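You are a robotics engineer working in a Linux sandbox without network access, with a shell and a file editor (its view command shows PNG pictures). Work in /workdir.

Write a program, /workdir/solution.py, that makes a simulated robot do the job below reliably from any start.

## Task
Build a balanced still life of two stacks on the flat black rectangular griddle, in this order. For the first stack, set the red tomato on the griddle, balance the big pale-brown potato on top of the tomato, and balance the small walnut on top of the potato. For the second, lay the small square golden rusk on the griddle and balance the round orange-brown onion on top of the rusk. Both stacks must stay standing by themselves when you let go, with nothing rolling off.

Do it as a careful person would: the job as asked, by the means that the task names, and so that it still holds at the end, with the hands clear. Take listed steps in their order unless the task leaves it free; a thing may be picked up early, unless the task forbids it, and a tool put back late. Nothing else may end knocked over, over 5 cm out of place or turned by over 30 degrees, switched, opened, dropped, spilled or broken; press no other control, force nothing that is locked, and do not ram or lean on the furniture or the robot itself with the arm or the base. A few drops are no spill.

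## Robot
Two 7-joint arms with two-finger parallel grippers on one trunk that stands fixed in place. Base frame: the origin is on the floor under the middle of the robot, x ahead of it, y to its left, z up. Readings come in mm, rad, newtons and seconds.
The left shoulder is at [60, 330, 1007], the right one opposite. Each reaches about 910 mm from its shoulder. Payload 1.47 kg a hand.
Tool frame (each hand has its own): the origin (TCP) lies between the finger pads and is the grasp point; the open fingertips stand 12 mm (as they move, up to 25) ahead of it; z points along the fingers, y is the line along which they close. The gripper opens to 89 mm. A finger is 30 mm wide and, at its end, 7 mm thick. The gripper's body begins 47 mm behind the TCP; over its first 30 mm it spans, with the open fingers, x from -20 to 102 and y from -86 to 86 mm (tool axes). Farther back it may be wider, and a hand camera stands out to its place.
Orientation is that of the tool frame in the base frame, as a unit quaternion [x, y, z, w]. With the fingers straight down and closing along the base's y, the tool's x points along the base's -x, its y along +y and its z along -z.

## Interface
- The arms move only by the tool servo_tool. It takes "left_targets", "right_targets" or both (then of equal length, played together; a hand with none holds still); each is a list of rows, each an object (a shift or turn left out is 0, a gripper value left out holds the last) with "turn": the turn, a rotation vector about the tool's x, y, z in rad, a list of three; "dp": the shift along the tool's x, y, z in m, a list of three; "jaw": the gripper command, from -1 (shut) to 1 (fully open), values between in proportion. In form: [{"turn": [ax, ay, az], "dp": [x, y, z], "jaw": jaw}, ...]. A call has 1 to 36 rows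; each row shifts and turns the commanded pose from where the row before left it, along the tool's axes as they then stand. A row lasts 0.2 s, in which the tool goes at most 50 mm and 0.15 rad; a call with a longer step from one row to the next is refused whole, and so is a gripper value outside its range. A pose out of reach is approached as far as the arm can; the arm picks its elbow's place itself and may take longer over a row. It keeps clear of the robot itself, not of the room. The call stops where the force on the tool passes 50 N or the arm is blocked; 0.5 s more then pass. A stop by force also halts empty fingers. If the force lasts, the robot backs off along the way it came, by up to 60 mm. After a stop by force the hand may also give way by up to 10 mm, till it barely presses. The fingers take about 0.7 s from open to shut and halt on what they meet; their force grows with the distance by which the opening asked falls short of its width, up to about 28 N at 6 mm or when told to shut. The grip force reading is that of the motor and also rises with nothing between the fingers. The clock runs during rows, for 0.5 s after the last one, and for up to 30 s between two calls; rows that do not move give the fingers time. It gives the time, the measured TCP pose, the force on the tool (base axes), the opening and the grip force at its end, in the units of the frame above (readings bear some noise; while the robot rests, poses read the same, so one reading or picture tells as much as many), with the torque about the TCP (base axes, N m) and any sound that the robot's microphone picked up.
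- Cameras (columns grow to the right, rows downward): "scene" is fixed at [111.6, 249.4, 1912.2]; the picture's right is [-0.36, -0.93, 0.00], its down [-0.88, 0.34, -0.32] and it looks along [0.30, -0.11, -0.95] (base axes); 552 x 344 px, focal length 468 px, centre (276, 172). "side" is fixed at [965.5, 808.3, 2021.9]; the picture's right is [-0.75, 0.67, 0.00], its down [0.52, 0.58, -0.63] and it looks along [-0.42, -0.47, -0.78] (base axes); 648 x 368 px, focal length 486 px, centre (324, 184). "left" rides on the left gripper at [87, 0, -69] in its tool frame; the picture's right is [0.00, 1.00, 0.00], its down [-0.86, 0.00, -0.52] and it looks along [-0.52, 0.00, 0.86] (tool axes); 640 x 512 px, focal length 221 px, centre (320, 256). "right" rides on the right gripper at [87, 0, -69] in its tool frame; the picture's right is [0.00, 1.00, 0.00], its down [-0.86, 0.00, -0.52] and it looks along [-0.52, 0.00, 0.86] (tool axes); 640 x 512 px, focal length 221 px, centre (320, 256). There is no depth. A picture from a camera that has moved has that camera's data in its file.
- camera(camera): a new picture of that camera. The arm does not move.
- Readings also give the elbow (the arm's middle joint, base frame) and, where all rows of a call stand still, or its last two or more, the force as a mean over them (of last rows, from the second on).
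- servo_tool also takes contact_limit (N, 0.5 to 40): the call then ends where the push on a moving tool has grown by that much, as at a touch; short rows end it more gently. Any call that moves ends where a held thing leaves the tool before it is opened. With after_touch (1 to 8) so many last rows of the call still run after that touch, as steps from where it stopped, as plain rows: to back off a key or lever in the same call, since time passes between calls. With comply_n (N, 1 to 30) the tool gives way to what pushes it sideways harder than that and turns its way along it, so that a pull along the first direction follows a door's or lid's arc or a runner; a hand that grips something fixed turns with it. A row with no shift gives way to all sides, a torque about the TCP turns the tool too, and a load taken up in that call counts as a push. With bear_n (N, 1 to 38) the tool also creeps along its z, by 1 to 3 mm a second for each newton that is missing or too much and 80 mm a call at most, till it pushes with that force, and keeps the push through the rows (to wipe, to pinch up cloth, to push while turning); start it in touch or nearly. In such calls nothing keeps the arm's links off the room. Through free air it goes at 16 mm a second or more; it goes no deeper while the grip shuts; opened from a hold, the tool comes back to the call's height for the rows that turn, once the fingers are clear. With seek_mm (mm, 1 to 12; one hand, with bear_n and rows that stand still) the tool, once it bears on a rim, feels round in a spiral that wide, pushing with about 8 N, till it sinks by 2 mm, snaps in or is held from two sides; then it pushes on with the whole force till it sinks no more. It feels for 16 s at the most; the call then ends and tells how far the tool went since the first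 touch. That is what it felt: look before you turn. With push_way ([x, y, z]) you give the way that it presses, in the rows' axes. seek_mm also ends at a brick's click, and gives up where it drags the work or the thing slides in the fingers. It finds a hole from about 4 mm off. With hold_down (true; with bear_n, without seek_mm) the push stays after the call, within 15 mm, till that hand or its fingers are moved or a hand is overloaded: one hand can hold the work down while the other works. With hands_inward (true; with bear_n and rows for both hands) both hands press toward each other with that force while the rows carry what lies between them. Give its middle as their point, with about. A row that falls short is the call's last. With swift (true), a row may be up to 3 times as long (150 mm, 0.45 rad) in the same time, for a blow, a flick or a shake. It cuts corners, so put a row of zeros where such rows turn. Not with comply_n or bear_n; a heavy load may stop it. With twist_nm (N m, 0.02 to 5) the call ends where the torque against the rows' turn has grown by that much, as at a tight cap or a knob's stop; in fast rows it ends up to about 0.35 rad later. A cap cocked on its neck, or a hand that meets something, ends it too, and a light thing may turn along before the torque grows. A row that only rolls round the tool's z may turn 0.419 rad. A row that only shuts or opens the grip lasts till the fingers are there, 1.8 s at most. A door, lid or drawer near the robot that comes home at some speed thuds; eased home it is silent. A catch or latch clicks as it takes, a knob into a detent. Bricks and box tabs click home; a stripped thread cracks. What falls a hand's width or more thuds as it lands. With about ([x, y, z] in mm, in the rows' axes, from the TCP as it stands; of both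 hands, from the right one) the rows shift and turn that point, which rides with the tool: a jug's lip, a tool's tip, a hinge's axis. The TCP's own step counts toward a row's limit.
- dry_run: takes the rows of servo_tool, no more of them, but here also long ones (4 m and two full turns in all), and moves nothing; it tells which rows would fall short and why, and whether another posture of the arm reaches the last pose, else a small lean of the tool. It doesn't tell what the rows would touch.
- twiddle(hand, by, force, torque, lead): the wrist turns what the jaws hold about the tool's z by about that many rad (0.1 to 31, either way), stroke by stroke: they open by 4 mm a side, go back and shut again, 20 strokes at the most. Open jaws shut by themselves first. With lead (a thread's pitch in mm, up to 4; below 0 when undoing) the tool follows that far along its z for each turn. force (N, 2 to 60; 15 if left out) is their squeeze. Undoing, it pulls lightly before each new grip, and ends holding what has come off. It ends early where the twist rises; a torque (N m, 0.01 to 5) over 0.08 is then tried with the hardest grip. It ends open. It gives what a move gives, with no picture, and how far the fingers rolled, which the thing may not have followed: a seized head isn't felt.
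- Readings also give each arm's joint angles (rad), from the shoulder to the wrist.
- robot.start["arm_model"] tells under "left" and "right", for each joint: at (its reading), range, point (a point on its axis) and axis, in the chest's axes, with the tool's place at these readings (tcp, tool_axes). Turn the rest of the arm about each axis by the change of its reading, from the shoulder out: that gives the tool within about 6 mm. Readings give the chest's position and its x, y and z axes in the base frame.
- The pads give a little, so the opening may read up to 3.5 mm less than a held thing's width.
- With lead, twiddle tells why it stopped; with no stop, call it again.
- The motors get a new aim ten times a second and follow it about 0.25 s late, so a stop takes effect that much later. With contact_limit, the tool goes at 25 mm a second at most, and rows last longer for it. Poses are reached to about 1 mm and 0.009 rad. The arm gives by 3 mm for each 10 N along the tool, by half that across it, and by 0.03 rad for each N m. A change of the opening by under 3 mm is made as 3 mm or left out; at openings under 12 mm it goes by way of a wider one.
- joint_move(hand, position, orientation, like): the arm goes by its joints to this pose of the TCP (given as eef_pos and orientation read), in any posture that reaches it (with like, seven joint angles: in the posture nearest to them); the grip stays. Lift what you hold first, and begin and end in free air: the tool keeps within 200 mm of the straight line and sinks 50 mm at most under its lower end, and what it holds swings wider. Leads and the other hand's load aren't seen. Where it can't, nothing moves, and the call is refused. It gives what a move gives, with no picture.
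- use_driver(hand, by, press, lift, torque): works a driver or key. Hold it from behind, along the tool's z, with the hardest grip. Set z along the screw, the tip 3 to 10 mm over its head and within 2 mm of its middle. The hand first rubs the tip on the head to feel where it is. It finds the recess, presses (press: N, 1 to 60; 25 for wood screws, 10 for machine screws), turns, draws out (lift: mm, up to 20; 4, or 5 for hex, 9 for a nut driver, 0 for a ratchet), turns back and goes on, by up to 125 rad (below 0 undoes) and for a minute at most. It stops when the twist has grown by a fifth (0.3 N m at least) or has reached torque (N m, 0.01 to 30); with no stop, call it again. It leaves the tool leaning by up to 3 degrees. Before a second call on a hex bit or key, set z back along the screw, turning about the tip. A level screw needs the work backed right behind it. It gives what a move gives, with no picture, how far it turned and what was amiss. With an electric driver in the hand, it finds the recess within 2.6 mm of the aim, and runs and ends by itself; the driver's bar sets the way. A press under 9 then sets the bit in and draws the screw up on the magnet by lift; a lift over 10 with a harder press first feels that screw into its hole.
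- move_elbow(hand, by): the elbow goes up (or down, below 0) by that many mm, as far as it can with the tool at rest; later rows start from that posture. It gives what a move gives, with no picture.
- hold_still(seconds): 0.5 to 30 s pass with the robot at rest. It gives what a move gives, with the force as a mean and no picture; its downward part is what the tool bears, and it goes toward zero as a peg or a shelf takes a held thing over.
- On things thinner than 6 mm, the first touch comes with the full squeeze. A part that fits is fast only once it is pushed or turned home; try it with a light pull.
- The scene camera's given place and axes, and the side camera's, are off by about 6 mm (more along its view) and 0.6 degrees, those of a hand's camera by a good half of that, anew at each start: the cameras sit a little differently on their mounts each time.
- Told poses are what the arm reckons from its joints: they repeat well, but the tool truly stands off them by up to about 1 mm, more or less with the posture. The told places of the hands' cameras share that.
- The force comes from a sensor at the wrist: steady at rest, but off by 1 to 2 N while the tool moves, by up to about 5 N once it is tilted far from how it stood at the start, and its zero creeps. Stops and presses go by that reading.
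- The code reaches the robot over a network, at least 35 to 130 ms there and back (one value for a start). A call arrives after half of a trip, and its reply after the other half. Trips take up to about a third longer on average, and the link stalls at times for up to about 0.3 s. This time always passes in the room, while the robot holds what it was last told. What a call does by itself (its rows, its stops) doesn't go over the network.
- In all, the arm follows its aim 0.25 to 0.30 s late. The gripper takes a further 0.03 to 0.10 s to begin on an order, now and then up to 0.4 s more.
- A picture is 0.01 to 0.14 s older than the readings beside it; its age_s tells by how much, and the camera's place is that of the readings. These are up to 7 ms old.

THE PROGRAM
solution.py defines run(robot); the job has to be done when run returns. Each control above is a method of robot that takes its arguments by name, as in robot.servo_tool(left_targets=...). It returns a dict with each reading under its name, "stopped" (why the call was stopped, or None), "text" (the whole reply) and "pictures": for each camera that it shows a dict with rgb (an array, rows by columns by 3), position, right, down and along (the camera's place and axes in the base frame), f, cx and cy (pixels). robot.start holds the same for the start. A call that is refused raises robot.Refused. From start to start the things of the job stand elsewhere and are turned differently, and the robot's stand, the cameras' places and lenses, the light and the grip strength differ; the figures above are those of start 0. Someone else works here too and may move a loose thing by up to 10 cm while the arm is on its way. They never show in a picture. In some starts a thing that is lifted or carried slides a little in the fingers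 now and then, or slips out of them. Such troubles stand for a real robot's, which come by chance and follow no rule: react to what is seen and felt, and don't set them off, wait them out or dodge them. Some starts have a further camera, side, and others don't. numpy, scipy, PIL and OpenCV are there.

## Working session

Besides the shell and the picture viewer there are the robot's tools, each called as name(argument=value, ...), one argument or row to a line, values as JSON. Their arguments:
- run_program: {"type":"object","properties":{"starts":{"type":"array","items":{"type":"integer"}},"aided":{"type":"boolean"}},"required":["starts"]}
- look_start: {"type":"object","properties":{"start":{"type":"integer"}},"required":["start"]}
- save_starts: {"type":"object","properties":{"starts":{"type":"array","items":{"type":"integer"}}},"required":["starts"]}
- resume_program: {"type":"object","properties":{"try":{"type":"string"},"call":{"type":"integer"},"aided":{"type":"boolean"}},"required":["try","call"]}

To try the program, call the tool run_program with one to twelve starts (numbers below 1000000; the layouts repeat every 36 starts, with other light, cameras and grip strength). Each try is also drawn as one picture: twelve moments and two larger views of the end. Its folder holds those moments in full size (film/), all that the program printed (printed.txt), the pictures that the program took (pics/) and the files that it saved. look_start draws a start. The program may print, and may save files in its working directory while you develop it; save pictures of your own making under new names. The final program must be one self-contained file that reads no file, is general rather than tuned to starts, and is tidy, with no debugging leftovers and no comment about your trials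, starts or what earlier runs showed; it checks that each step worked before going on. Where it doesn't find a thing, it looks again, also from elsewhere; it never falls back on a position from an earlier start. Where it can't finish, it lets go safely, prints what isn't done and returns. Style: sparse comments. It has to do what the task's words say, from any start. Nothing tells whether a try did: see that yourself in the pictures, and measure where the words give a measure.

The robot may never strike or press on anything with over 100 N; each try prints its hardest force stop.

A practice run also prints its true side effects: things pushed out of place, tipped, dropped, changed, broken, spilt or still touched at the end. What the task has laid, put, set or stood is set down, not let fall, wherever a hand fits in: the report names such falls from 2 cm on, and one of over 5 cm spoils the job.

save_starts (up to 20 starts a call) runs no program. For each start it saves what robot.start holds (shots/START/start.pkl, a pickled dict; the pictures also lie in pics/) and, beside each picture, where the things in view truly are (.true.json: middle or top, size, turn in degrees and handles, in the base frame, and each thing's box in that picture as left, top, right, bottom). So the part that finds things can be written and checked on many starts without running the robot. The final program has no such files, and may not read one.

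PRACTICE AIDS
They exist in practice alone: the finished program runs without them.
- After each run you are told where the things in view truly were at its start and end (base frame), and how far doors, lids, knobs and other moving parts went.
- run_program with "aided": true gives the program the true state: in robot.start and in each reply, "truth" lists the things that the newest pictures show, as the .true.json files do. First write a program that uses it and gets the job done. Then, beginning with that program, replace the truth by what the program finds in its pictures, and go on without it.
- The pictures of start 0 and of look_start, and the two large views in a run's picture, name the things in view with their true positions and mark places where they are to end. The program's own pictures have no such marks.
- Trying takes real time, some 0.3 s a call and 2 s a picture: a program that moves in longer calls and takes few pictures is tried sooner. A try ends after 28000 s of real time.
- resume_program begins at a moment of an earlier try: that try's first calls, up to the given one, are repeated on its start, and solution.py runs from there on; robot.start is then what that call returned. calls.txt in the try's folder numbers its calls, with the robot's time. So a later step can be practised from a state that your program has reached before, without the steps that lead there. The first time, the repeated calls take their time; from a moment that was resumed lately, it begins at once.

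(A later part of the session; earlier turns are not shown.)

```bash
cd /workdir/dev; cat src/h_plan.py; cat drv.py drop.py rl.py
```

```text
# ---------------------------------------------------------------- planning

@dataclass
class Grip:
    rot: np.ndarray        # the tool's axes
    hold: tuple            # how far off the middle along the tool's x, and how much shallower than usual
    spare: float           # how much wider than the thing the fingers open
    underside: np.ndarray = None

    def on(self, thing, frame, ground):
        """The tool frame for this grip, the width between the pads, and how much wider the thing is beyond."""
        rot = self.rot
        centre = frame.to_outer(thing.mass_centre) + self.hold[0] * rot[:, 0]
        room_below = (centre[2] - ground - 5.0 - 15.5 * abs(rot[2, 0])) / -rot[2, 2]
        past = min(room_below, max(9.0, 0.2 * thing.width) - self.hold[1])
        local = (frame.to_outer(np.vstack([thing.shape, thing.skin])) - centre) @ rot
        band = local[abs(local[:, 0]) < 15]
        between = np.append(band[band[:, 2] < past - 1, 1], 0.0)
        width = np.ptp(between)
        tool = Frame(centre + rot @ [0, between.min() + width / 2, past - fingertip(width)], rot)
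        return tool, width, np.ptp(band[:, 1]) - width


def resting_frame(load, point, normal, yaw):
    """The load's frame when it rests on that flat with its centre of mass right above the point."""
    thing = load.thing
    rot = turned(swing(UP, normal)) @ yawed(yaw) @ turned(swing(load.underside, -UP))
    height = -((thing.shape - thing.mass_centre) @ rot.T @ normal).min() / normal[2]
    return Frame(point + UP * height - rot @ thing.mass_centre, rot)


def staging(tool):
    """Beside and above the tool frame, so that the camera sees past the load."""
    return tool.shifted(35.0 * UP - 55.0 * level(heading(tool.rot[:, 0])))


def cheapest(options, extra_cost, limit=np.inf):
    """The best of (cost, option) pairs; the slow extra cost is worked out only where it can matter."""
    best = None
    for cost, option in sorted(options, key=lambda pair: pair[0]):
        if cost >= limit:
            break
        cost += extra_cost(option, limit - cost)
        if cost < limit:
            limit, best = cost, option
    return (np.inf if best is None else limit), best


class Planner:
    """Chooses grips, places, ways and points of view."""

    def __init__(self, room):
        self.room, self.arm, self.failed = room, room.arm, []

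    def strain(self, tool):
        tried = sum(distance < 40 and angle < 0.3 for distance, angle in map(tool.apart, self.failed))
        return self.arm.strain(tool) + 4.0 * tried

    def crowding(self, tools, gap, points):
        if not all(map(self.arm.reaches, tools)):
            return np.inf
        least = min(self.room.clearance(tool, gap, points) for tool in tools)
        return (max(0.0, 24 - least) / 8) ** 2 if least > 2.5 else np.inf

    def free_spot(self, thing, remote=False):
        """A flat on the griddle far from its rim and from everything else; handy, or else out of the way."""
        grid = np.array(list(product(range(-150, 151, 10), range(-40, 41, 10), [GRIDDLE_FLOOR])))
        spots = self.room.griddle.to_outer(grid)
        reach, leeway = (750, 90) if remote else (350, 170)
        cost = (np.maximum(abs(grid[:, 0]) - 110, 0) / 20) ** 2 + (grid[:, 1] / 30) ** 2
        cost += ((np.linalg.norm(spots - self.arm.shoulder, axis=1) - reach) / leeway) ** 2
        neighbours = [(track.frame.pos[None], 175 if self.room.on_griddle(track.frame.pos) else 130)
                      for other, track in self.room.tracks.items() if other is not thing]
        for points, berth in neighbours + [(self.room.tall, 130)]:
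            distance = np.linalg.norm(spots[:, None, :2] - points[:, :2], axis=2).min(1, initial=berth)
            cost += ((berth - distance) / 30) ** 2 + (np.maximum(berth - distance - 85, 0) / 5) ** 2
        return spots[cost.argmin()], UP

    def goal_cost(self, thing, goal, on_base):
        """A top on a base should be level; a sloping one below should slope across the arm."""
        if not thing.seats or thing.lean(goal) > 0.3:
            return 0.0
        slope = thing.top(goal)[1] * [1, 1, 0]
        if on_base:
            return (np.linalg.norm(slope) / 0.06) ** 2
        return (slope @ level(self.arm.bearing(goal.pos)) / 0.1) ** 2

    def best_yaw(self, load, flat, base, start, limit=np.inf):
        """The cost and the turn with which to set the load down on that flat."""
        hand = box_corners(hand_boxes(load.gap + 12))
        points, options = self.room.obstacles(load.thing, base), []
        for yaw in np.arange(24) * np.pi / 12:
            goal = resting_frame(load, *flat, yaw)
            tool = goal @ load.grip.inverse()
            if tool.to_outer(hand)[..., 2].min() > flat[0][2] + (-3.0 if base else 1.5):
                cost = self.strain(tool) + self.goal_cost(load.thing, goal, base) + 0.15 * start.apart(tool)[1]
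                options.append((cost, (yaw, tool)))
            elif not base:
                break

        def extra_cost(option, _):
            tool = option[1]
            return self.crowding([tool, tool.moved(z=-70), staging(tool)], load.gap + 16, points)

        cost, best = cheapest(options, extra_cost, limit)
        return cost, best and best[0]

    def grasp(self, thing, flat, base, rough=False):
        """A grip from which the thing can also be set down well, or None.

        A rough grip may be wide or off centre, and may turn the thing only part of the way onto a foot.
        """
        frame, points = self.room.tracks[thing].frame, self.room.obstacles(thing)
        body, ground, lean = frame.to_outer(thing.shape), self.room.ground(frame.pos), thing.lean(frame)
        yaws = np.radians(np.arange(360))
        widths = np.array([np.ptp(body @ level(yaw + np.pi / 2)) for yaw in yaws])
        narrower = np.minimum(np.roll(widths, 6), np.roll(widths, -6))
        twisting = (widths - narrower).clip(0) + (widths - widths.min()) / 8
        styles = [(hold, 11) for hold in ROUGH_HOLDS] if rough else [((0, 0), 16), ((0, 0), 10)]
        options = []
        for k, tilt, style in product((widths.argmin() + np.arange(0, 360, 10)) % 360, GRIP_TILTS, styles):
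            grip = Grip(tool_axes(yaws[k], tilt), *style)
            tool, width, bulge = grip.on(thing, frame, ground)
            if bulge < 1.2 and width < (FULL_GAP - 10 if rough else widths.min() + 11):
                cost = self.strain(tool) + 2 * twisting[k] + (16 - grip.spare) / 4 + np.hypot(*grip.hold) / 4
                options.append((cost, (grip, tool, width)))

        def extra_cost(option, limit):
            grip, tool, width = option
            way = [tool, tool.moved(z=-35), tool.moved(z=-75), tool.shifted(35 * UP)]
            cost = self.crowding(way, width + grip.spare, points)

            def landing_cost(underside, left):
                load = Load(thing, tool.inverse() @ frame, underside, width)
                return self.best_yaw(load, flat, base, tool, left)[0]

            shares = np.linspace(0, 1, int(lean / 0.2) + 2) if rough and lean > 0.1 else [1.0]
            turns = [(cost + 12 * lean * (1 - share), thing.underside(frame, share)) for share in shares]
            cost, grip.underside = cheapest(turns, landing_cost, limit)
            return cost

        best = cheapest(options, extra_cost)[1]
        return best and best[0]

    def route(self, goal, gap, load):
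        """A low way to the goal that keeps clear, or at least does not close in on anything."""
        points, start = self.room.obstacles(), self.arm.aim
        ends = [(end.pos, self.room.clearance(end, gap, points, load) - 1) for end in (start, goal)]
        low, high = sorted([start.pos[2], goal.pos[2]])
        options = [(0.0, [start, goal])]
        for height in np.arange(low + 15, self.room.floor + 400, 20):
            raised = [self.arm.within_reach(end.shifted(UP * (height - end.pos[2])))
                      for end in (start, goal) if height > end.pos[2]]
            if height > high - 40 or start.pos[2] < goal.pos[2]:
                options.append(((height - low) / (80 if load else 250), [start, *raised, goal]))

        def extra_cost(way, limit):
            cost = 0.0
            for a, b in zip(way, way[1:]):
                distance, angle = a.apart(b)
                for tool in self.arm.between(a, b, np.linspace(0, 1, int(distance / 18 + angle / 0.13) + 3)):
                    wanted = min(28, *(least + 0.15 * np.linalg.norm(tool.pos - pos) for pos, least in ends))
                    lack = (wanted - self.room.clearance(tool, gap, points, load)) / max(wanted, 4)
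                    cost = max(cost, 5 * lack if lack < 0.7 else np.inf)
                    if cost >= limit:
                        return np.inf
            return cost

        best = cheapest(options, extra_cost)[1]
        if best is None:
            raise Setback("there is no clear way")
        return best[1:]

    def vantage(self, thing, place, slant, earlier, load):
        """A clear tool frame from which the place is seen at about that slant, and unlike before."""
        options, points = [], self.room.obstacles()
        outward = self.arm.bearing(place)
        for spin, tilt, down, right, distance in product(np.arange(-2, 2.1, 0.5), (-0.4, 0, 0.35, 0.65, 0.9),
                                                         (0.0,) if load else (0.0, 0.5), (-0.55, 0, 0.55), (165, 250)):
            rot = tool_axes(outward + spin, tilt)
            sight = rot @ unit(np.array([-down, right, 1.0]))
            tool = Frame(place - distance * sight - rot @ CAMERA_IN_TOOL, rot)
            if tool.pos[2] > self.room.floor + 90 + 15 * bool(load):
                cost = (3 * abs(np.arccos(-sight[2]) - slant) + 0.2 * self.strain(tool) + distance / 120
                        + 0.3 * self.arm.aim.apart(tool)[1] + 0.3 * abs(right))
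                for view in earlier:
                    cost += 1.5 * max(0.0, sight @ unit(place - view.eye)) ** 4 + np.sum(view.tool.rot * rot) / 6
                options.append((cost, tool))
        around = self.room.obstacles(thing) - place
        around = around[around[:, 2] > 0]

        def extra_cost(tool, _):
            back = unit(tool.to_outer(CAMERA_IN_TOOL) - place)
            hiding = (np.linalg.norm(np.cross(around, back), axis=1) < thing.width / 2) & (around @ back > 0)
            return np.inf if self.room.clearance(tool, FULL_GAP, points, load) < 28 else 2.0 * hiding.any()

        best = cheapest(options, extra_cost)[1]
        if best is None:
            raise Setback(f"there is no way to look at the {thing.name}")
        return best

    def overhead(self, place, height, least_tilt=0.0):
        """A tool frame high above the counter that has the place in its picture."""
        out = level(self.arm.bearing(place))
        place = place + out * max(0.0, 260 - (place - self.arm.shoulder) @ out)
        for tilt in np.arange(least_tilt, 0.95, 0.05):
            rot = tool_axes(heading(out), tilt)
            sight = rot @ unit(np.array([-0.1, 0, 1]))
            eye = place + sight * (place[2] - self.room.floor - height) / -sight[2]
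            tool = Frame(eye - rot @ CAMERA_IN_TOOL, rot)
            if np.linalg.norm(self.arm.wrist(tool) - self.arm.shoulder) < WRIST_REACH[1]:
                break
        return self.arm.within_reach(tool)



# ======== practice driver (logging only, plus optional injected drops)
import pickle, time, traceback
np.set_printoptions(precision=1, suppress=True, linewidth=200)
_NAMES=dict(tomato='tomato',potato='potato',walnut='walnut',rusk='hard rusk',onion='onion')
_TR={}; _PICS=[]; _J=[None]; _LOG=open('log.txt','w'); _T0=time.time()
def _tilt(F): return np.degrees(np.arccos(np.clip(F.rot[2,2],-1,1)))
def _log(*a):
    j=_J[0]; print('%4.0f %4.0f'%(time.time()-_T0, j.arm.reply['clock'] if j and j.arm else 0),*a,file=_LOG,flush=True)
def _look(self):
    r=self.robot.camera(camera=self.side); p=dict(r['pictures'][self.side])
    for t in r.get('truth') or []: _TR[t['name']]=t
    p.update(J=self.reading('joint angles'),held=_J[0].load and _J[0].load.thing.name,pos=self.tool.pos,R=self.tool.rot,gap=self.gap,truth=r.get('truth'),side=self.side,tag=traceback.extract_stack()[-2].name,lens=self.lens_error.copy(),clock=self.reply['clock'])
    v=View(p,self); v.n=len(_PICS); p.pop('rgb'); _PICS.append(p); return v
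Arm.look=_look
def _err(thing,F):
    t=_TR.get(_NAMES[thing.name])
    if not t: return 'at %s yaw %d tilt %d'%(F.pos,np.degrees(F.yaw),_tilt(F))
    return 'at %s err %s dyaw %d tilt %d/%d'%(F.pos.round(),F.pos-t['centre'],np.degrees(wrap(F.yaw-np.radians(t['yaw']))),_tilt(F),t['tilt'])
def _wrap(cls,name,after):
    f=getattr(cls,name)
    def g(self,*a,**k):
        try: r=f(self,*a,**k)
        except Setback as e:
            if not hasattr(e,'told'): _log(name,'SETBACK',e); e.told=1
            raise
        m=after(self,r,*a,**k)
        if m: _log(name,m)
        return r
    setattr(cls,name,g)
def _trk(j,t):
    k=j.room.tracks.get(t); return '%s none'%t.name if k is None else '%s %s n%d e%.2f'%(t.name,_err(t,k.frame),len(k.outlines),k.error)
def _sv(j,r):
    pickle.dump(dict(tall=j.room.tall,truth=dict(_TR),griddle=j.room.griddle and (j.room.griddle.pos,j.room.griddle.rot)),open('room.pkl','wb'))
    g=_TR.get('iron griddle'); G=j.room.griddle
    return 'griddle %s\n   '%(G and (G.pos-(g['centre'] if g else 0),round(np.degrees(G.yaw),1)),)+'\n   '.join(_trk(j,t) for t in j.things)
_wrap(Job,'first_look',lambda j,r:'%s floor %.1f %s'%(j.arm.side,j.room.floor,j.stretch.ravel()))
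_wrap(Job,'settle_levels',lambda j,r:'floor %.1f lens %s'%(j.room.floor,j.arm.lens_error*[1,1,1,1e3,1e3,1e3,10]))
_wrap(Job,'survey',_sv)
def _st(j,r,t,F):
    k=j.room.tracks.get(t); _PICS[-1]['study']=r and (t.name,k.frame.pos,k.frame.rot)
    return '#%d %s %s%s%s %s'%(len(_PICS)-1,r,_trk(j,t),' lean %d'%np.degrees(t.lean(k.frame)) if r else '',' LOST '+','.join(o.name for o in j.lost) if j.lost else '',_rel(t) if j.stands(t) else '')
_wrap(Job,'study',_st)
_wrap(Job,'evidence',lambda j,r,t,v,refine=False:(r<0 or refine) and '#%d %s %s'%(v.n,r,_trk(j,t)))
_wrap(Job,'weigh_up',lambda j,r,v:'#%d%s%s %s e%.2f sh %s grip %s F%.1f gap %.1f'%(v.n,' SLID'*bool(r),' UNSURE'*(not j.load.sure),_err(j.load.thing,v.tool@j.load.grip),j.load.track.error,' '.join('%.2f'%o.share for o in j.load.track.outlines),j.load.grip.pos,j.arm.reading('gripper_force'),j.arm.gap))
_wrap(Job,'touch_down',lambda j,r,g,o:'%s off %s F %s'%(r,j.arm.tool.pos-g.pos,(np.array(_FS),_FS.clear())[0]))
_wrap(Job,'refind_griddle',lambda j,r:'%s'%j.room.griddle.pos)
for _n in ('travel','fetch','deliver','locate','pick'): _wrap(Job,_n,lambda j,r,*a:None)
def _rel(t):
    a,b=_TR.get(_NAMES[t.name]),t.base and _TR.get(_NAMES[t.base.name])
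    if not (a and b): return ''
    return 'REL %s yaw %d tilt %d/%d'%(yawed(-np.radians(b['yaw']))@(np.array(a['centre'])-b['centre']),np.degrees(wrap(np.radians(a['yaw']-b['yaw']))),a['tilt'],b['tilt'])
_release=Job.release
def _r(j): _log('release',j.load.thing.name,_rel(j.load.thing) if j.load.final else 'ASIDE'); _release(j)
Job.release=_r
def _gr(p,r,t,flat,b,rough=False):
    F=p.room.tracks[t].frame
    return '%s%s '%(t.name,' ROUGH'*rough)+('NONE' if not r else 'spin %d tilt %d spare %d hold %s turn %d of %d flat %s'%(np.degrees(p.arm.split(Frame(F.pos,r.rot))[1]),np.degrees(np.arcsin(r.rot[2,0])),r.spare,r.hold,np.degrees(np.linalg.norm(swing(-F.rot[2],r.underside))),np.degrees(t.lean(F)),flat[0]))
_wrap(Planner,'grasp',_gr)
_wrap(Planner,'route',lambda p,r,g,gap,load:load and len(r)>1 and r[0].pos[2]>g.pos[2]+10 and 'via z %d -> %s'%(r[0].pos[2],g.pos.round()))
_wrap(Arm,'move',lambda a,r,g,*x,**k:(not r) and 'FAIL %s lean %s spin %.1f off %s J %s | %s'%(g.pos.round(),a.split(g)[0],a.split(g)[1],a.tool.pos-g.pos,a.reading('joint angles'),a.reply['stopped']))
_FS=[]
_sink=Arm.sink
def _s(self,by): f=_sink(self,by); _FS.append(f); return f
Arm.sink=_s
_wrap(Arm,'set_gap',lambda a,r,g,*x:'%.1f -> %.1f F %.1f'%(g,a.gap,a.reading('gripper_force')))
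_init=Job.__init__
def _i(self,robot): _init(self,robot); _J[0]=self
Job.__init__=_i
_run=run
def run(robot):
    try: _run(robot)
    finally: import resource; _log('end MB',resource.getrusage(0).ru_maxrss//1024); pickle.dump(_PICS,open('pics.pkl','wb'))

# ---- injected drops: each thing is let go once, somewhere on its first carry
_DROP={'tomato':1,'potato':1,'walnut':1,'rusk':1,'onion':1}
_RNG=np.random.default_rng()
_play=Arm.play
def _p(self,rows,**o):
    j=_J[0]
    if j.load and _DROP.get(j.load.thing.name) and len(rows)>6 and 'dp' in rows[3] and np.linalg.norm(rows[3]['dp'])>.008:
        _DROP[j.load.thing.name]-=1; k=int(_RNG.integers(1,len(rows)-3)); rows=[dict(r) for r in rows[:k+3]]; rows[k]['jaw']=self.jaw(self.gap+12)
        _play(self,rows,**o); self.reply['stopped']='injected'; self.aim=self.tool; _log('INJECT drop',j.load.thing.name,self.tool.pos); return False
    return _play(self,rows,**o)
Arm.play=_p
"load a logged run"
from common import *
from prog import *
import os,re
np.set_printoptions(precision=2,suppress=True,linewidth=200)
NAMES=dict(tomato='tomato',potato='potato',walnut='walnut',rusk='hard rusk',onion='onion')
class FA:
    def __init__(s): s.lens_error=np.zeros(7)
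class Run:
    def __init__(s,d):
        s.d=d='/workdir/runs/'+d; s.P=pickle.load(open(d+'/pics.pkl','rb')); s.fa=FA(); s.fa.lens_error=s.P[-1]['lens']
        s.F=[f for f in sorted(glob.glob(d+'/pics/*.png')) if re.search('(left|right).png',f) and not os.path.basename(f).startswith('000')]
        assert len(s.F)==len(s.P),(len(s.F),len(s.P))
    def view(s,n):
        p=dict(s.P[n]); p['rgb']=cv2.imread(s.F[n])[...,::-1]; s.fa.tool=Frame(p['pos'],p['R']); s.fa.gap=p['gap']; return View(p,s.fa)
    def truth(s,n,name):
        for k in range(n,-1,-1):
            for t in s.P[k]['truth'] or []:
                if t['name']==NAMES.get(name,name): return Frame(np.array(t['centre']),yawed(np.radians(t['yaw'])))
TH={t.name:t for t in make_things()}
def overlay(view,o,track,n=240):
    v=o.camera; c=v.project(track.frame.pos); r=np.abs(v.project(track.body)-c).max()*1.3; k=n/2/r
    M=np.array([[k,0,n/2-k*c[0]],[0,k,n/2-k*c[1]]]); im=cv2.warpAffine(np.clip(view.balanced()*1.3,0,255).astype(np.uint8),M,(n,n),flags=cv2.INTER_CUBIC)
    cv2.polylines(im,[cv2.convexHull((((v.project(track.body)-c)*k+n/2)*16).astype(np.int32))],True,(0,128,255),1,cv2.LINE_AA,4)
    for q in (v.centre+v.f*o.rays[:,:2]/o.rays[:,2:]-c)*k+n/2: cv2.circle(im,(int(round(q[0])),int(round(q[1]))),0,(0,255,0),-1)
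    return im
```

```bash
cd /workdir/dev; cat src/d_view.py src/e_find.py src/f_fit.py
```

```text
# ---------------------------------------------------------------- pictures

@dataclass(eq=False)
class Camera:
    """Where a picture was taken from; a hand's camera is corrected by that arm's lens error."""

    told: Frame
    f: float
    centre: np.ndarray
    arm: Arm = None

    @property
    def frame(self):
        return self.told @ Frame().nudged(self.arm.lens_error[:6]) if self.arm else self.told

    def project(self, points):
        local = self.frame.to_inner(points)
        return self.centre + self.f * local[..., :2] / np.maximum(local[..., 2:], 1.0)

    def sights(self, pixels):
        flat = (np.asarray(pixels, float) - self.centre) / self.f
        return unit(np.concatenate([flat, np.ones_like(flat[..., :1])], axis=-1))

    def rays(self, pixels):
        return self.sights(pixels) @ self.frame.rot.T


class View:
    """A picture with its camera; a hand's view also knows what the gripper hides."""

    def __init__(self, picture, arm=None):
        axes = np.stack([picture["right"], picture["down"], picture["along"]], axis=1)
        self.camera = Camera(Frame(np.array(picture["position"], float), axes), picture["f"],
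                             np.array([picture["cx"], picture["cy"]]) - 0.5, arm)
        self.eye, self.raw = self.camera.told.pos, picture["rgb"]
        self.tool = arm.tool if arm else None
        sample = self.raw[::3, ::3].reshape(-1, 3).astype(np.float32)
        sample = sample[(sample.max(1) < 245) & (sample.mean(1) > 30)]
        self.cast = np.median(sample / sample.mean(1, keepdims=True), axis=0) if len(sample) else np.float32(1)
        self.unhidden = np.ones(self.raw.shape[:2], np.uint8)
        if arm:
            self.unhidden -= self.cover([self.tool.to_outer(box) for box in box_corners(hand_boxes(arm.gap)[:6])], 3)
            self.unhidden[int(picture["cy"] + 0.62 * picture["f"]):] = 0

    def cover(self, bodies, grow=0):
        """Mask of the pixels that these convex bodies take up."""
        mask = np.zeros_like(self.unhidden)
        for points in bodies:
            depth = self.camera.frame.to_inner(points)[:, 2]
            if (depth > 10).sum() > 2:
                pixels = np.clip(self.camera.project(points[depth > 10]), -3000, 3000)
                cv2.fillConvexPoly(mask, cv2.convexHull(np.round(pixels).astype(np.int32)), 1)
        return cv2.dilate(mask, np.ones((2 * grow + 1,) * 2, np.uint8)) if grow else mask

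    def balanced(self):
        return self.raw / self.cast

    def shades(self):
        """Log brightness, with the unhidden mask as a second channel."""
        return np.dstack([cv2.GaussianBlur(np.log(self.balanced().mean(2) + 12), (0, 0), 0.9), self.unhidden])

    @lru_cache(maxsize=2)
    def colours(self):
        """Hue in degrees, saturation and chroma."""
        smooth = cv2.GaussianBlur(self.balanced(), (0, 0), 0.7)
        hue, saturation, value = cv2.split(cv2.cvtColor(smooth, cv2.COLOR_RGB2HSV))
        return (hue + 180) % 360 - 180, saturation * value / (value + 4), saturation * value


def hand_boxes(gap):
    """The hand as boxes in the tool frame: fingers first, then links, body, camera and wrist."""
    half, tip = gap / 2, fingertip(gap)
    right = [([-15.5, half, tip - 52], [15.5, half + 7, tip]),
             ([-10, half, tip - 52], [10, half + 14, tip - 8]),
             ([-19, half - 6, tip - 75], [19, half + 26, tip - 48])]
    left = [([lo[0], -hi[1], lo[2]], [hi[0], -lo[1], hi[2]]) for lo, hi in right]
    rest = [([-20, -min(86, half + 48), -85], [20, min(86, half + 48), -47]),
            ([-40, -70, -155], [40, 70, -72]),
            ([62, -24, -100], [108, 24, -47]),
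            ([0, -14, -160], [80, 14, -85]),
            ([-48, -48, -300], [48, 48, -150])]
    return np.array(right + left + rest, float)


def box_corners(boxes):
    return boxes[:, :1] + CORNERS * (boxes[:, 1:] - boxes[:, :1])


# ---------------------------------------------------------------- finding the things

@dataclass
class Blob:
    camera: Camera
    ray: np.ndarray
    width: float
    mismatch: float

    def doubt(self, thing, place):
        """How badly this blob fits the thing if it stands at that place."""
        offset = place - self.camera.frame.pos
        distance = max(offset @ self.ray, 1.0)
        aside = np.linalg.norm(offset - distance * self.ray) / (5 + 0.012 * distance)
        return self.mismatch + aside ** 2 + (np.log(self.width * distance / thing.width) / 0.15) ** 2

    def points_at(self, track):
        return np.linalg.norm(np.cross(track.frame.pos - self.camera.frame.pos, self.ray)) < 0.4 * track.thing.width

    def on_plane(self, height):
        origin = self.camera.frame.pos
        return origin + self.ray * (height - origin[2]) / min(self.ray[2], -0.05)


def colour_mask(thing, view, leeway=0.0):
    hue, saturation, chroma = view.colours()
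    mask = ((hue > thing.hues[0] - leeway) & (hue < thing.hues[1] + leeway) & (chroma > 9)
            & (saturation > (0.55 - 0.015 * leeway) * thing.saturation))
    return cv2.morphologyEx(mask.astype(np.uint8), cv2.MORPH_OPEN, np.ones((3, 3), np.uint8))


def find_blobs(thing, view):
    count, labels, stats, _ = cv2.connectedComponentsWithStats(colour_mask(thing, view), connectivity=4)
    edges = cv2.morphologyEx(np.pad(view.unhidden, 1), cv2.MORPH_GRADIENT, np.ones((3, 3)))[1:-1, 1:-1]
    hue, saturation, _ = view.colours()
    blobs = []
    for k in np.flatnonzero(stats[1:, cv2.CC_STAT_AREA] >= 20) + 1:
        rows, columns = np.nonzero(labels == k)
        if edges[rows, columns].sum() > 0.35 * np.sqrt(len(rows)):
            continue
        hull = cv2.convexHull(np.c_[columns, rows].astype(np.int32))
        area = cv2.contourArea(hull) + cv2.arcLength(hull, True) / 2
        rays = view.camera.rays(np.c_[columns, rows])
        solid = (rays @ view.camera.frame.rot[:, 2]) ** 3 / view.camera.f ** 2
        ray = unit(solid @ rays)
        spread = np.linalg.eigvalsh(np.cov(rays.T, aweights=solid))
        mismatch = (((np.median(hue[rows, columns]) - thing.hue) / 2.2) ** 2
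                    + ((np.median(saturation[rows, columns]) - thing.saturation) / 0.06) ** 2
                    + (max(0.0, np.sqrt(spread[2] / max(spread[1], 1e-12)) - 1.6) / 0.2) ** 2
                    + (max(0.0, 0.85 - len(rows) / area) / 0.08) ** 2)
        if mismatch < 20:
            blobs.append(Blob(view.camera, ray, 2 * np.sqrt(solid.mean() * area / np.pi), mismatch))
    return blobs


def crossing(blobs):
    origins = [b.camera.frame.pos for b in blobs]
    across = [np.eye(3) - np.outer(b.ray, b.ray) for b in blobs]
    return np.linalg.solve(sum(across) + 1e-6 * np.eye(3), sum(a @ o for a, o in zip(across, origins)))


def backing(thing, blobs, place):
    """Sums over the views how well each bears out the thing at that place."""
    best = {}
    for blob in blobs:
        best[blob.camera] = max(best.get(blob.camera, 0.0), 1 - blob.doubt(thing, place) / 22)
    return sum(best.values())


def gather_blobs(things, views):
    blobs = {thing: [] for thing in things}
    for view, thing in product(views, things):
        blobs[thing] += find_blobs(thing, view)
    return blobs


def counter_height(blobs):
    """The level on which the things stand, from those that two views agree on."""
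    levels = []
    for thing, own in blobs.items():
        places = [crossing(pair) for pair in combinations(own, 2) if abs(pair[0].ray @ pair[1].ray) < 0.99]
        scores = [backing(thing, own, place) for place in places]
        if scores and max(scores) > 1.1:
            levels.append(places[int(np.argmax(scores))][2] - thing.rest_height)
    return float(np.median(levels)) if len(levels) >= 2 else None


def likeliest_places(blobs, ground, taken=()):
    """Gives each thing the free place that the views bear out best, the surest first."""
    guesses = []
    for thing, own in blobs.items():
        for blob in own:
            place = blob.on_plane(ground + thing.rest_height)
            guesses.append((backing(thing, own, place), thing, place))
    places = {}
    for score, thing, place in sorted(guesses, key=lambda guess: -guess[0]):
        free = all(np.linalg.norm(place - other) > 28 for other in [*taken, *places.values()])
        if score > 0.45 and free and thing not in places:
            places[thing] = place
    return places


# ---------------------------------------------------------------- exact poses from outlines

@dataclass
class Outline:
    camera: Camera
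    rays: np.ndarray
    share: float


def trace(thing, view, frame, others, slack):
    """The free part of the thing's outline, looked for within slack of that frame."""
    depth = view.camera.frame.to_inner(frame.pos)[2]
    if depth < 50:
        return None
    scale = view.camera.f / depth
    body = [frame.to_outer(thing.shape)]
    free = view.unhidden & (1 - view.cover(others, 3)) & view.cover(body, int(slack * scale) + 7)
    free[[0, -1]], free[:, [0, -1]] = 0, 0
    count, labels = cv2.connectedComponents(colour_mask(thing, view, 7.0) & free, connectivity=4)
    overlap = np.bincount(labels[view.cover(body) > 0], minlength=count + 1)[1:]
    if overlap.max() < 25:
        return None
    blob = (labels == overlap.argmax() + 1).astype(np.uint8)
    contour = max(cv2.findContours(blob, cv2.RETR_EXTERNAL, cv2.CHAIN_APPROX_NONE)[0], key=len)[:, 0]
    smooth = ndimage.gaussian_filter1d(contour.astype(float), 2.5, axis=0, mode="wrap")
    outward = unit((np.roll(smooth, 1, axis=0) - np.roll(smooth, -1, axis=0))[:, ::-1] * [1, -1] + 1e-9)
    offsets = np.arange(-5, 5.01, 0.25)
    probes = (smooth[:, None] + offsets[:, None] * outward[:, None]).astype(np.float32)
    warmth = cv2.remap(view.balanced() @ np.float32([1, 0, -1]), probes, None, cv2.INTER_LINEAR)
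    fall = -ndimage.gaussian_filter(warmth, (1.0, 2.5), order=(0, 1), mode=("wrap", "nearest")) * 4
    peak = offsets[fall.argmax(1)]
    weight = np.maximum(fall - 0.5 * fall.max(1, keepdims=True), 0) * (abs(offsets - peak[:, None]) < 2) + 1e-9
    edge = smooth + outward * (weight @ offsets / weight.sum(1))[:, None]
    good = (fall.max(1) > 3.5) & (abs(peak) < 3.6) & (cv2.erode(free, np.ones((5, 5)))[tuple(contour.T[::-1])] > 0)
    if good.sum() < 15:
        return None
    hull = cv2.convexHull(edge[good].astype(np.float32))
    inset = np.array([cv2.pointPolygonTest(hull, tuple(point), True) for point in edge[good]])
    points = edge[good][inset < 0.6 + 0.3 * scale]
    share = min(1.0, len(points) / (2.8 * thing.width * scale))
    return Outline(view.camera, view.camera.sights(points[::len(points) // 130 + 1]), share)


class Track:
    """One stay of a thing at one place: its outlines, the frame that fits them and what was expected."""

    def __init__(self, thing, frame, spread, outlines=()):
        self.thing, self.frame, self.expected = thing, frame, frame
        self.spread, self.outlines = np.array(spread), list(outlines)
        self.cost = self.error = np.inf

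    @property
    def body(self):
        return self.frame.to_outer(self.thing.shape)

    @property
    def skin(self):
        return self.frame.to_outer(self.thing.skin)

    def misfit(self, outline):
        """How far the outline lies outside the body, with its slopes by pose and by lens error."""
        camera, rays = outline.camera.frame, outline.rays
        local = camera.to_inner(self.body)
        flat = local[:, :2] / np.maximum(local[:, 2:], 1.0)
        rim = local[cv2.convexHull(flat.astype(np.float32), returnPoints=False)[:, 0]]
        along = np.roll(rim, -1, axis=0) - rim
        normals = unit(np.cross(along, rim) + 1e-12)
        nearest = (rays @ normals.T).argmax(1)
        rim, along, normals = rim[nearest], along[nearest], normals[nearest]
        across = np.cross(rays, normals)
        touch = rim + along * np.clip(-(rim * across).sum(1) / ((along * across).sum(1) + 1e-9), 0, 1)[:, None]
        pixel = touch[:, 2] / outline.camera.f
        error = (rays * normals).sum(1) * np.linalg.norm(touch, axis=1) - outline.camera.arm.lens_error[6] * pixel
        outward = normals @ camera.rot.T
        lever = camera.to_outer(touch) - self.frame.pos
        return error, np.c_[-outward, np.cross(outward, lever), normals, np.cross(touch, normals), -pixel]

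    def equations(self, softness):
        """Robust normal equations; each picture may be shifted and swollen a little by itself."""
        offset = np.r_[self.frame.pos - self.expected.pos, turn_of(self.frame.rot @ self.expected.rot.T)]
        matrix, vector = np.zeros((13, 13)), np.zeros(13)
        matrix[:6, :6], vector[:6] = np.diag(self.spread ** -2.0), offset / self.spread ** 2
        self.cost, errors = vector[:6] @ offset, []
        for outline in self.outlines:
            error, slopes = self.misfit(outline)
            pixel = -slopes[:, 12].mean()
            noise = np.hypot(0.17, 0.15 * pixel)
            worth = 20 * outline.share / len(error) / noise ** 2
            own = slopes[:, [6, 7, 12]] * [0.35 + 0.1 * pixel, 0.35 + 0.1 * pixel, 0.2]
            rest = error
            for scale in (softness + 0.6 + noise, softness + 1.6 * noise):
                weight = worth / (1 + (rest / scale) ** 2)
                solver = np.linalg.solve(own.T * weight @ own + np.eye(3), own.T * weight)
                rest = error - own @ (solver @ error)
            matrix += slopes.T * weight @ (slopes - own @ (solver @ slopes))
            vector += slopes.T * weight @ rest
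            self.cost += worth * scale ** 2 * np.log1p((rest / scale) ** 2).sum() + np.sum((solver @ error) ** 2)
            errors.append(np.percentile(abs(rest), 70) / noise)
        self.error = np.median(errors) if errors else np.inf
        return matrix, vector

    def fit(self, softening=(6, 3, 2, 1, 0.5, 0.2, 0, 0, 0)):
        for softness in softening:
            matrix, vector = self.equations(softness)
            self.frame = self.frame.nudged(-np.linalg.solve(matrix[:6, :6], vector[:6]))
        self.equations(0)
        return self


def calibrate(arm, tracks):
    """Fits the hand camera's error together with the poses of the things that it has seen."""
    for softness in (2, 1, 0.5, 0.2, 0, 0):
        matrix, vector, parts = np.diag(LENS_SPREAD ** -2), arm.lens_error / LENS_SPREAD ** 2, []
        for track in tracks:
            m, v = track.equations(softness)
            parts.append(np.linalg.solve(m[:6, :6], np.c_[m[:6, 6:], v[:6]]))
            matrix += m[6:, 6:] - m[6:, :6] @ parts[-1][:, :7]
            vector += v[6:] - m[6:, :6] @ parts[-1][:, 7]
        step = -np.linalg.solve(matrix, vector)
        arm.lens_error = arm.lens_error + step
        for track, part in zip(tracks, parts):
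            track.frame = track.frame.nudged(-part @ np.r_[step, 1])


def best_of(thing, place, outlines, turns, spread):
    nearest = sorted(outlines, key=lambda o: np.linalg.norm(o.camera.told.pos - place) / np.sqrt(o.share))[:5]
    tracks = [Track(thing, Frame(place, rot), spread, nearest).fit((5, 2, 1, 0.5)) for rot in turns]
    tracks = sorted(tracks, key=lambda track: track.cost)[:4 + len(turns) // 30]
    return min((Track(thing, Frame(place, track.expected.rot), spread, outlines).fit() for track in tracks),
               key=lambda track: track.cost)


def upright_pose(thing, place, outlines, height_spread):
    turns = [yawed(angle) for angle in np.arange(18) * np.pi / 9]
    return best_of(thing, place, outlines, turns, [30, 30, height_spread, thing.wobble, thing.wobble, 1.0])


def resting_pose(thing, place, outlines, tumbled):
    """Upright, unless another pose fits clearly better; less is asked if the thing may have tumbled."""
    upright = upright_pose(thing, place, outlines, 2.5)
    if upright.error < 1.15 and not tumbled:
        return upright
    turns = [yawed(k * np.pi / 4) @ turned(swing(way, UP)) for way in directions(36) for k in range(8)]
    lying = best_of(thing, place, outlines, turns, [30, 30, 30, 1, 1, 1])
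    return lying if lying.cost < (0.9 if tumbled else 0.7) * upright.cost - 8 else upright
```

```bash
cd /workdir/runs; for s in 6 16; do echo "=== $s"; cut -c1-190 017_start$s/log.txt | grep -v 'set_gap\|evidence.* 1 ' | head -110; done
```

```text
=== 6
  30   20 first_look left floor 893.0 [260.2 270.1 893.  743.  423.9 893. ]
  79   52 settle_levels floor 887.1 lens [ 0.5 -1.7 -0.3 -5.4  4.2 -2.8 -0.8]
 154   96 settle_levels floor 890.0 lens [ 2.  -0.9 -1.8 -6.6  1.  -3.6 -1.2]
 155   96 survey griddle (array([ -0.4,  -1. , -11. ]), np.float64(0.0))
   tomato at [258. 297. 911.] err [ 0.3 -0.1 -0.2] dyaw -2 tilt 1/7 n16 e1.13
   potato at [262. 160. 915.] err [ 0.1 -0.1  0.6] dyaw 0 tilt 0/0 n13 e0.88
   walnut at [269. 360. 905.] err [ 0.2  0.5 -0.3] dyaw 0 tilt 2/0 n16 e0.95
   rusk at [694. 422. 903.] err [0.2 0.3 0.5] dyaw -179 tilt 0/0 n11 e0.70
   onion at [814. 439. 920.] err [ 0.  -0.4 -0.3] dyaw 2 tilt 0/16 n9 e0.84
 192  115 evidence #23 -1 walnut at [269. 360. 905.] err [ 0.2  0.5 -0.3] dyaw 0 tilt 2/0 n16 e0.95
 192  115 study #24 True tomato at [259. 297. 911.] err [0.6 0.2 0.2] dyaw -1 tilt 0/7 n3 e1.19 lean 0 
 193  115 grasp tomato spin -104 tilt 14 spare 16 hold (0, 0) turn 0 of 0 flat [439.6 259.  894. ]
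 237  135 weigh_up #28 SLID at [259. 299. 932.] err [ 0.8  1.8 -7.6] dyaw -1 tilt 2/7 e0.88 sh 0.37 grip [-4.6 -1.8 22.4] F6.2 gap 42.8
 237  135 end MB 259
=== 16
  37    6 first_look left floor 892.0 [282.5 295.6 892.  758.1 427.7 892. ]
  90   51 settle_levels floor 888.7 lens [-0.7  0.7  1.9  1.2  1.6 -1.1 -0.7]
 168   95 settle_levels floor 889.7 lens [-0.3  1.   1.5  1.6  0.5 -1.7 -0.8]
 169   95 survey griddle (array([ -1.7,  -0.3, -11.3]), np.float64(0.0))
   tomato at [297. 316. 911.] err [-0.9 -0.1 -0.1] dyaw 2 tilt 0/7 n16 e1.08
   potato at [279. 191. 914.] err [-0.3 -0.1  0.3] dyaw 0 tilt 0/0 n15 e0.91
   walnut at [269. 381. 905.] err [-0.4  1.  -0.2] dyaw 1 tilt 2/0 n16 e1.00
   rusk at [690. 415. 902.] err [-0.4  0.2 -0.1] dyaw 0 tilt 0/0 n11 e0.91
   onion at [835. 444. 919.] err [-0.5  0.2 -1.4] dyaw -4 tilt 1/16 n9 e0.91
 198  108 study #24 True tomato at [297. 316. 911.] err [-1.   0.2 -0.1] dyaw 2 tilt 0/7 n3 e0.94 lean 0 
 198  108 grasp tomato spin -9 tilt 0 spare 16 hold (0, 0) turn 0 of 0 flat [438.3 279.7 893.7]
 238  126 weigh_up #28 at [297. 316. 940.] err [-0.9  0.4 -0.4] dyaw -1 tilt 2/7 e0.88 sh 0.60 grip [-1.2 -0.4 14.4] F5.8 gap 43.2
 250  130 weigh_up #29 at [382. 284. 949.] err [-1.5  0.4 -0.4] dyaw -1 tilt 0/5 e1.27 sh 0.60 0.49 grip [-1.3 -0.5 14.8] F6.0 gap 43.2
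 256  132 weigh_up #30 at [438. 282. 922.] err [-0.8 -0.1 -0.5] dyaw -1 tilt 0/5 e1.34 sh 0.60 0.56 grip [-1.2 -0.3 14.6] F5.6 gap 43.2
 284  142 touch_down True off [0.7 0.8 0.1] F [-1.  -1.  -0.8 -0.8 -0.8 -0.8  1.8]
 284  142 release tomato 
 317  157 study #33 True tomato at [438. 281. 915.] err [-0.8  0.   0. ] dyaw 0 tilt 0/7 n3 e0.96 lean 0 
 345  168 study #36 True potato at [279. 191. 914.] err [-0.2  0.1  0.3] dyaw 0 tilt 0/0 n3 e0.92 lean 0 
 345  168 grasp potato spin 39 tilt 0 spare 16 hold (0, 0) turn 0 of 0 flat [439.7 280.7 937.1]
 380  183 weigh_up #40 at [279. 192. 945.] err [-0.4  0.4 -0.2] dyaw 0 tilt 0/0 e0.59 sh 0.46 grip [-0.5  0.   5.6] F17.5 gap 56.4
 386  185 INJECT drop potato [355.6 213.6 978.8]
 386  185 move FAIL [ 416.  230. 1002.] lean [ 0.2 -0.   0. ] spin 1.4 off [-60.2 -16.1 -23.7] J [-0.  -0.6  0.4  2.5  0.1  1.2  1. ] | injected
 386  185 travel SETBACK the potato slipped out of the fingers
 445  211 study #45 True potato at [296. 218. 919.] err [-0.7  0.5 -0. ] dyaw -9 tilt 66/68 n4 e1.06 lean 66 
 474  224 study #48 True tomato at [438. 281. 915.] err [-0.9  0.   0.1] dyaw 0 tilt 0/7 n3 e1.11 lean 0 
 522  244 study #52 True potato at [296. 219. 919.] err [-0.7  0.6 -0.1] dyaw -9 tilt 66/68 n4 e1.25 lean 66 
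 523  244 grasp potato ROUGH spin 33 tilt 0 spare 11 hold (0.0, 6.0) turn 33 of 66 flat [608.3 279.7 893.7]
 560  260 weigh_up #56 at [297. 218. 948.] err [0.2 0.4 0.8] dyaw -11 tilt 69/71 e1.46 sh 0.53 grip [-0.1 -3.9 16.6] F16.2 gap 52.0
 561  260 route via z 998 -> [574. 324. 972.]
 582  267 weigh_up #57 at [585. 329. 962.] err [ 0.4 -0.6  0.4] dyaw -2 tilt 34/35 e1.32 sh 0.53 0.55 grip [-0.2 -4.  16.8] F16.2 gap 52.0
 586  269 weigh_up #58 at [611. 281. 936.] err [-0.  -0.2  0.7] dyaw -2 tilt 34/35 e1.49 sh 0.55 0.55 grip [-0.2 -4.1 16.6] F16.1 gap 52.0
 612  280 touch_down True off [ 1.1 -1.2  0.6] F [-1.2 -1.2 -1.3 -1.3 -1.3 -1.3 -0.8  2. ]
 612  280 release potato ASIDE
 673  309 evidence #59 -1 rusk at [690. 415. 902.] err [-0.4  0.2 -0.1] dyaw 0 tilt 0/0 n11 e0.91
 674  309 evidence #62 -1 rusk at [690. 415. 902.] err [-0.4  0.2 -0.1] dyaw 0 tilt 0/0 n11 e0.91
 674  309 study #62 True potato at [604. 275. 919.] err [-1.1  0.1  0.5] dyaw 0 tilt 0/0 n4 e1.16 lean 0 LOST rusk 
 718  333 study #66 True rusk at [689. 415. 902.] err [-0.7  0.4 -0.1] dyaw -179 tilt 0/0 n3 e0.52 lean 0 
 743  345 evidence #69 -1 potato at [604. 275. 919.] err [-1.1  0.1  0.5] dyaw 0 tilt 0/0 n4 e1.16
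 743  345 study #69 True tomato at [438. 281. 915.] err [-0.8  0.1  0.2] dyaw -1 tilt 0/7 n3 e0.99 lean 0 LOST potato 
 800  369 study #73 True potato at [604. 275. 918.] err [-0.9  0.1  0.4] dyaw 0 tilt 0/0 n4 e1.14 lean 0 
 831  383 study #76 True tomato at [438. 281. 915.] err [-1.   0.1  0. ] dyaw 0 tilt 0/7 n3 e1.04 lean 0 
 886  407 evidence #78 -1 rusk at [689. 415. 902.] err [-0.7  0.4 -0.1] dyaw -179 tilt 0/0 n3 e0.52
 886  407 evidence #80 -1 rusk at [689. 415. 902.] err [-0.7  0.4 -0.1] dyaw -179 tilt 0/0 n3 e0.52
 886  407 evidence #80 -1 tomato at [438. 281. 915.] err [-1.   0.1  0. ] dyaw 0 tilt 0/7 n3 e1.04
 886  407 study #80 True potato at [604. 275. 918.] err [-1.   0.1  0.4] dyaw 0 tilt 0/0 n4 e0.98 lean 0 
 886  407 grasp potato spin -59 tilt 0 spare 16 hold (0, 0) turn 0 of 0 flat [439.5 280.7 937.1]
 925  422 weigh_up #84 at [603. 275. 948.] err [-0.7  0.5  0.5] dyaw 0 tilt 0/0 e0.62 sh 0.49 grip [0.  0.6 5.4] F17.5 gap 56.4
 943  428 weigh_up #85 at [415. 230. 996.] err [-0.6  0.1  0.2] dyaw 0 tilt 9/10 e0.65 sh 0.49 0.49 grip [0.3 0.4 5.5] F16.8 gap 56.4
 949  430 weigh_up #86 at [438. 281. 967.] err [-0.3  0.5  0.3] dyaw 0 tilt 9/10 e0.54 sh 0.49 0.37 grip [0.3 0.2 5.7] F17.7 gap 56.4
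 978  438 touch_down True off [-0.4  0.1 -0.6] F [-1.6 -1.7 -1.6 -1.6 -1.2 -0.6]
 979  438 weigh_up #87 at [438. 280. 961.] err [-0.1  0.4  0.3] dyaw 0 tilt 9/9 e0.69 sh 0.49 0.45 grip [0.3 0.4 5.6] F17.1 gap 56.4
 979  438 release potato REL [-1.  1. 46.] yaw -31 tilt 9/7
1024  458 study #90 True potato at [438. 281. 961.] err [-0.5  0.2 -0.2] dyaw 0 tilt 8/8 n3 e0.88 lean 8 REL [ 0.  1. 46.] yaw -31 tilt 8/7
1054  470 study #93 True walnut at [269. 381. 905.] err [-0.4  0.6  0. ] dyaw 0 tilt 2/0 n3 e1.16 lean 2 
1055  470 grasp walnut spin 84 tilt 25 spare 16 hold (0, 0) turn 0 of 2 flat [439.7 282.2 982.3]
1089  485 weigh_up #97 at [268. 382. 935.] err [-0.3  1.3  0.7] dyaw -1 tilt 2/0 e1.44 sh 0.69 grip [ 2.5 -0.5 20. ] F17.4 gap 36.0
1095  487 INJECT drop walnut [310.6 331.7 989.8]
1095  487 move FAIL [ 376.  271. 1049.] lean [ 0.1 -0.4  0. ] spin 0.4 off [-64.9  60.9 -59.6] J [-0.2 -1.   0.4  2.7  0.   1.2  1.1] | injected
1095  487 travel SETBACK the walnut slipped out of the fingers
1148  509 study #105 False walnut at [452. 298. 905.] err [ 716.5 -192.2  889.7] dyaw 114 tilt 0/0 n0 einf LOST walnut 
1211  541 study #115 False walnut at [452. 298. 905.] err [ 716.5 -192.2  889.7] dyaw 114 tilt 0/0 n0 einf LOST walnut 
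1211  541 locate SETBACK the walnut is not to be seen
1235  554 study #118 True potato at [438. 281. 961.] err [-0.4  0.4 -0.1] dyaw 0 tilt 8/8 n3 e0.79 lean 8 REL [ 0.  1. 46.] yaw -31 tilt 8/7
1305  589 study SETBACK there is no way to look at the walnut
1388  637 move FAIL [ 272.  339. 1211.] lean [0. 0. 0.] spin 0.0 off [-74.2  11.5 -11.6] J [ 3.1 -1.5  0.   1.8  0.1  2.7 -3. ] | None
1389  638 move FAIL [ 272.  339. 1211.] lean [0. 0. 0.] spin 0.0 off [-74.3  11.6 -11.7] J [ 3.1 -1.5  0.   1.8  0.1  2.7 -3. ] | None
1389  638 travel SETBACK the arm did not get there (out of reach)
1391  639 move FAIL [ 456.  279. 1038.] lean [ 0.1  0.4 -0. ] spin 0.0 off [-258.5   71.6  160.5] J [ 3.1 -1.5  0.   1.8  0.1  2.7 -3. ] | None
1393  640 move FAIL [ 456.  279. 1038.] lean [ 0.1  0.4 -0. ] spin 0.0 off [-258.5   71.6  160.5] J [ 3.1 -1.5  0.   1.8  0.1  2.7 -3. ] | None
1393  640 travel SETBACK the arm did not get there (out of reach)
1495  705 move FAIL [ 272.  339. 1211.] lean [0. 0. 0.] spin 0.0 off [-76.   11.2  -8.3] J [ 3.  -1.4  0.   1.8  0.   2.7 -3. ] | None
1496  705 move FAIL [ 272.  339. 1211.] lean [0. 0. 0.] spin 0.0 off [-76.1  11.2  -8.3] J [ 3.  -1.4  0.   1.8  0.   2.7 -3. ] | None
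1496  705 travel SETBACK the arm did not get there (out of reach)
1498  706 move FAIL [ 455.  288. 1038.] lean [-0.1  0.4  0. ] spin 0.5 off [-259.2   62.1  163.9] J [ 3.  -1.4  0.   1.8  0.   2.7 -3. ] | None
1499  707 move FAIL [ 455.  288. 1038.] lean [-0.1  0.4  0. ] spin 0.5 off [-259.2   62.1  163.9] J [ 3.  -1.4  0.   1.8  0.   2.7 -3. ] | None
1499  707 travel SETBACK the arm did not get there (out of reach)
1609  773 move FAIL [ 272.  339. 1211.] lean [0. 0. 0.] spin 0.0 off [-77.1  17.6  -8.1] J [ 3.  -1.4  0.   1.8  0.1  2.7 -3. ] | None
1610  774 move FAIL [ 272.  339. 1211.] lean [0. 0. 0.] spin 0.0 off [-77.2  17.6  -8.1] J [ 3.  -1.4  0.   1.8  0.1  2.7 -3. ] | None
1610  774 travel SETBACK the arm did not get there (out of reach)
1613  775 move FAIL [ 452.  271. 1038.] lean [ 0.2  0.3 -0. ] spin -0.5 off [-258.    86.1  164.1] J [ 3.  -1.4  0.   1.8  0.1  2.7 -3. ] | None
1615  776 move FAIL [ 452.  271. 1038.] lean [ 0.2  0.3 -0. ] spin -0.5 off [-257.1   85.8  164.1] J [ 3.  -1.4  0.   1.8  0.1  2.7 -3. ] | None
1615  776 travel SETBACK the arm did not get there (out of reach)
1663  803 move FAIL [-754.  502. 1109.] lean [ 0.2  0.9 -0. ] spin 0.0 off [ 0.1 -1.4  4.2] J [ 0.6 -1.5  0.9  0.9  2.3  1.3 -0.3] | None
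1726  839 move FAIL [ 272.  339. 1211.] lean [0. 0. 0.] spin 0.0 off [-74.9  14.6 -11.5] J [ 3.  -1.5  0.   1.8  0.   2.7 -3. ] | None
1728  840 move FAIL [ 272.  339. 1211.] lean [0. 0. 0.] spin 0.0 off [-74.9  14.7 -11.6] J [ 3.  -1.5  0.   1.8  0.   2.7 -3. ] | None
1728  840 travel SETBACK the arm did not get there (out of reach)
1729  840 move FAIL [ 449.  295. 1038.] lean [-0.3  0.3  0. ] spin 1.0 off [-252.6   58.2  160.6] J [ 3.  -1.5  0.   1.8  0.   2.7 -3. ] | None
1731  841 move FAIL [ 449.  295. 1038.] lean [-0.3  0.3  0. ] spin 1.0 off [-252.6   58.2  160.6] J [ 3.  -1.5  0.   1.8  0.   2.7 -3. ] | None
1731  841 travel SETBACK the arm did not get there (out of reach)
1828  904 move FAIL [ 272.  339. 1211.] lean [0. 0. 0.] spin 0.0 off [-76.1  15.4 -10.1] J [ 3.  -1.4  0.   1.8  0.1  2.7 -3. ] | None
1830  905 move FAIL [ 272.  339. 1211.] lean [0. 0. 0.] spin 0.0 off [-76.2  15.5 -10.2] J [ 3.  -1.4  0.   1.8  0.1  2.7 -3. ] | None
1830  905 travel SETBACK the arm did not get there (out of reach)
1832  906 move FAIL [ 416.  351. 1027.] lean [-0.1  0.4  0. ] spin 0.3 off [-220.8    3.3  173. ] J [ 3.  -1.4  0.   1.8  0.1  2.7 -3. ] | None
1833  907 move FAIL [ 416.  351. 1027.] lean [-0.1  0.4  0. ] spin 0.3 off [-220.8    3.3  173. ] J [ 3.  -1.4  0.   1.8  0.1  2.7 -3. ] | None
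1833  907 travel SETBACK the arm did not get there (out of reach)
1945  970 move FAIL [ 272.  339. 1211.] lean [0. 0. 0.] spin 0.0 off [-76.2  12.7  -7.7] J [ 3.  -1.4 -0.   1.8  0.   2.7 -3.1] | None
1947  971 move FAIL [ 272.  339. 1211.] lean [0. 0. 0.] spin 0.0 off [-76.3  12.7  -7.7] J [ 3.  -1.4 -0.   1.8  0.   2.7 -3.1] | None
1947  971 travel SETBACK the arm did not get there (out of reach)
1949  972 move FAIL [ 434.  208. 1027.] lean [ 0.1  0.4 -0. ] spin 0.2 off [-237.5  143.1  175.3] J [ 3.  -1.4 -0.   1.8  0.   2.7 -3.1] | None
1951  973 move FAIL [ 434.  208. 1027.] lean [ 0.1  0.4 -0. ] spin 0.2 off [-237.5  143.1  175.3] J [ 3.  -1.4 -0.   1.8  0.   2.7 -3.1] | None
1951  973 travel SETBACK the arm did not get there (out of reach)
2052 1038 move FAIL [ 272.  339. 1211.] lean [0. 0. 0.] spin 0.0 off [-75.2  12.9 -10.9] J [ 3.  -1.4 -0.   1.8  0.   2.7 -3.1] | None
2053 1038 move FAIL [ 272.  339. 1211.] lean [0. 0. 0.] spin 0.0 off [-75.3  12.8 -10.9] J [ 3.  -1.4 -0.   1.8  0.   2.7 -3.1] | None
2053 1038 travel SETBACK the arm did not get there (out of reach)
2056 1040 move FAIL [ 452.  353. 1027.] lean [ 0.1  0.4 -0. ] spin -0.2 off [-256.    -1.1  172.3] J [ 3.  -1.4 -0.   1.8  0.   2.7 -3.1] | None
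2057 1040 move FAIL [ 452.  353. 1027.] lean [ 0.1  0.4 -0. ] spin -0.2 off [-256.    -1.1  172.3] J [ 3.  -1.4 -0.   1.8  0.   2.7 -3.1] | None
2057 1040 travel SETBACK the arm did not get there (out of reach)
2158 1105 move FAIL [ 272.  339. 1211.] lean [0. 0. 0.] spin 0.0 off [-76.3  12.1  -8.4] J [ 3.  -1.4 -0.   1.8  0.   2.7 -3.1] | None
2159 1106 move FAIL [ 272.  339. 1211.] lean [0. 0. 0.] spin 0.0 off [-76.4  12.1  -8.4] J [ 3.  -1.4 -0.   1.8  0.   2.7 -3.1] | None
2159 1106 travel SETBACK the arm did not get there (out of reach)
```

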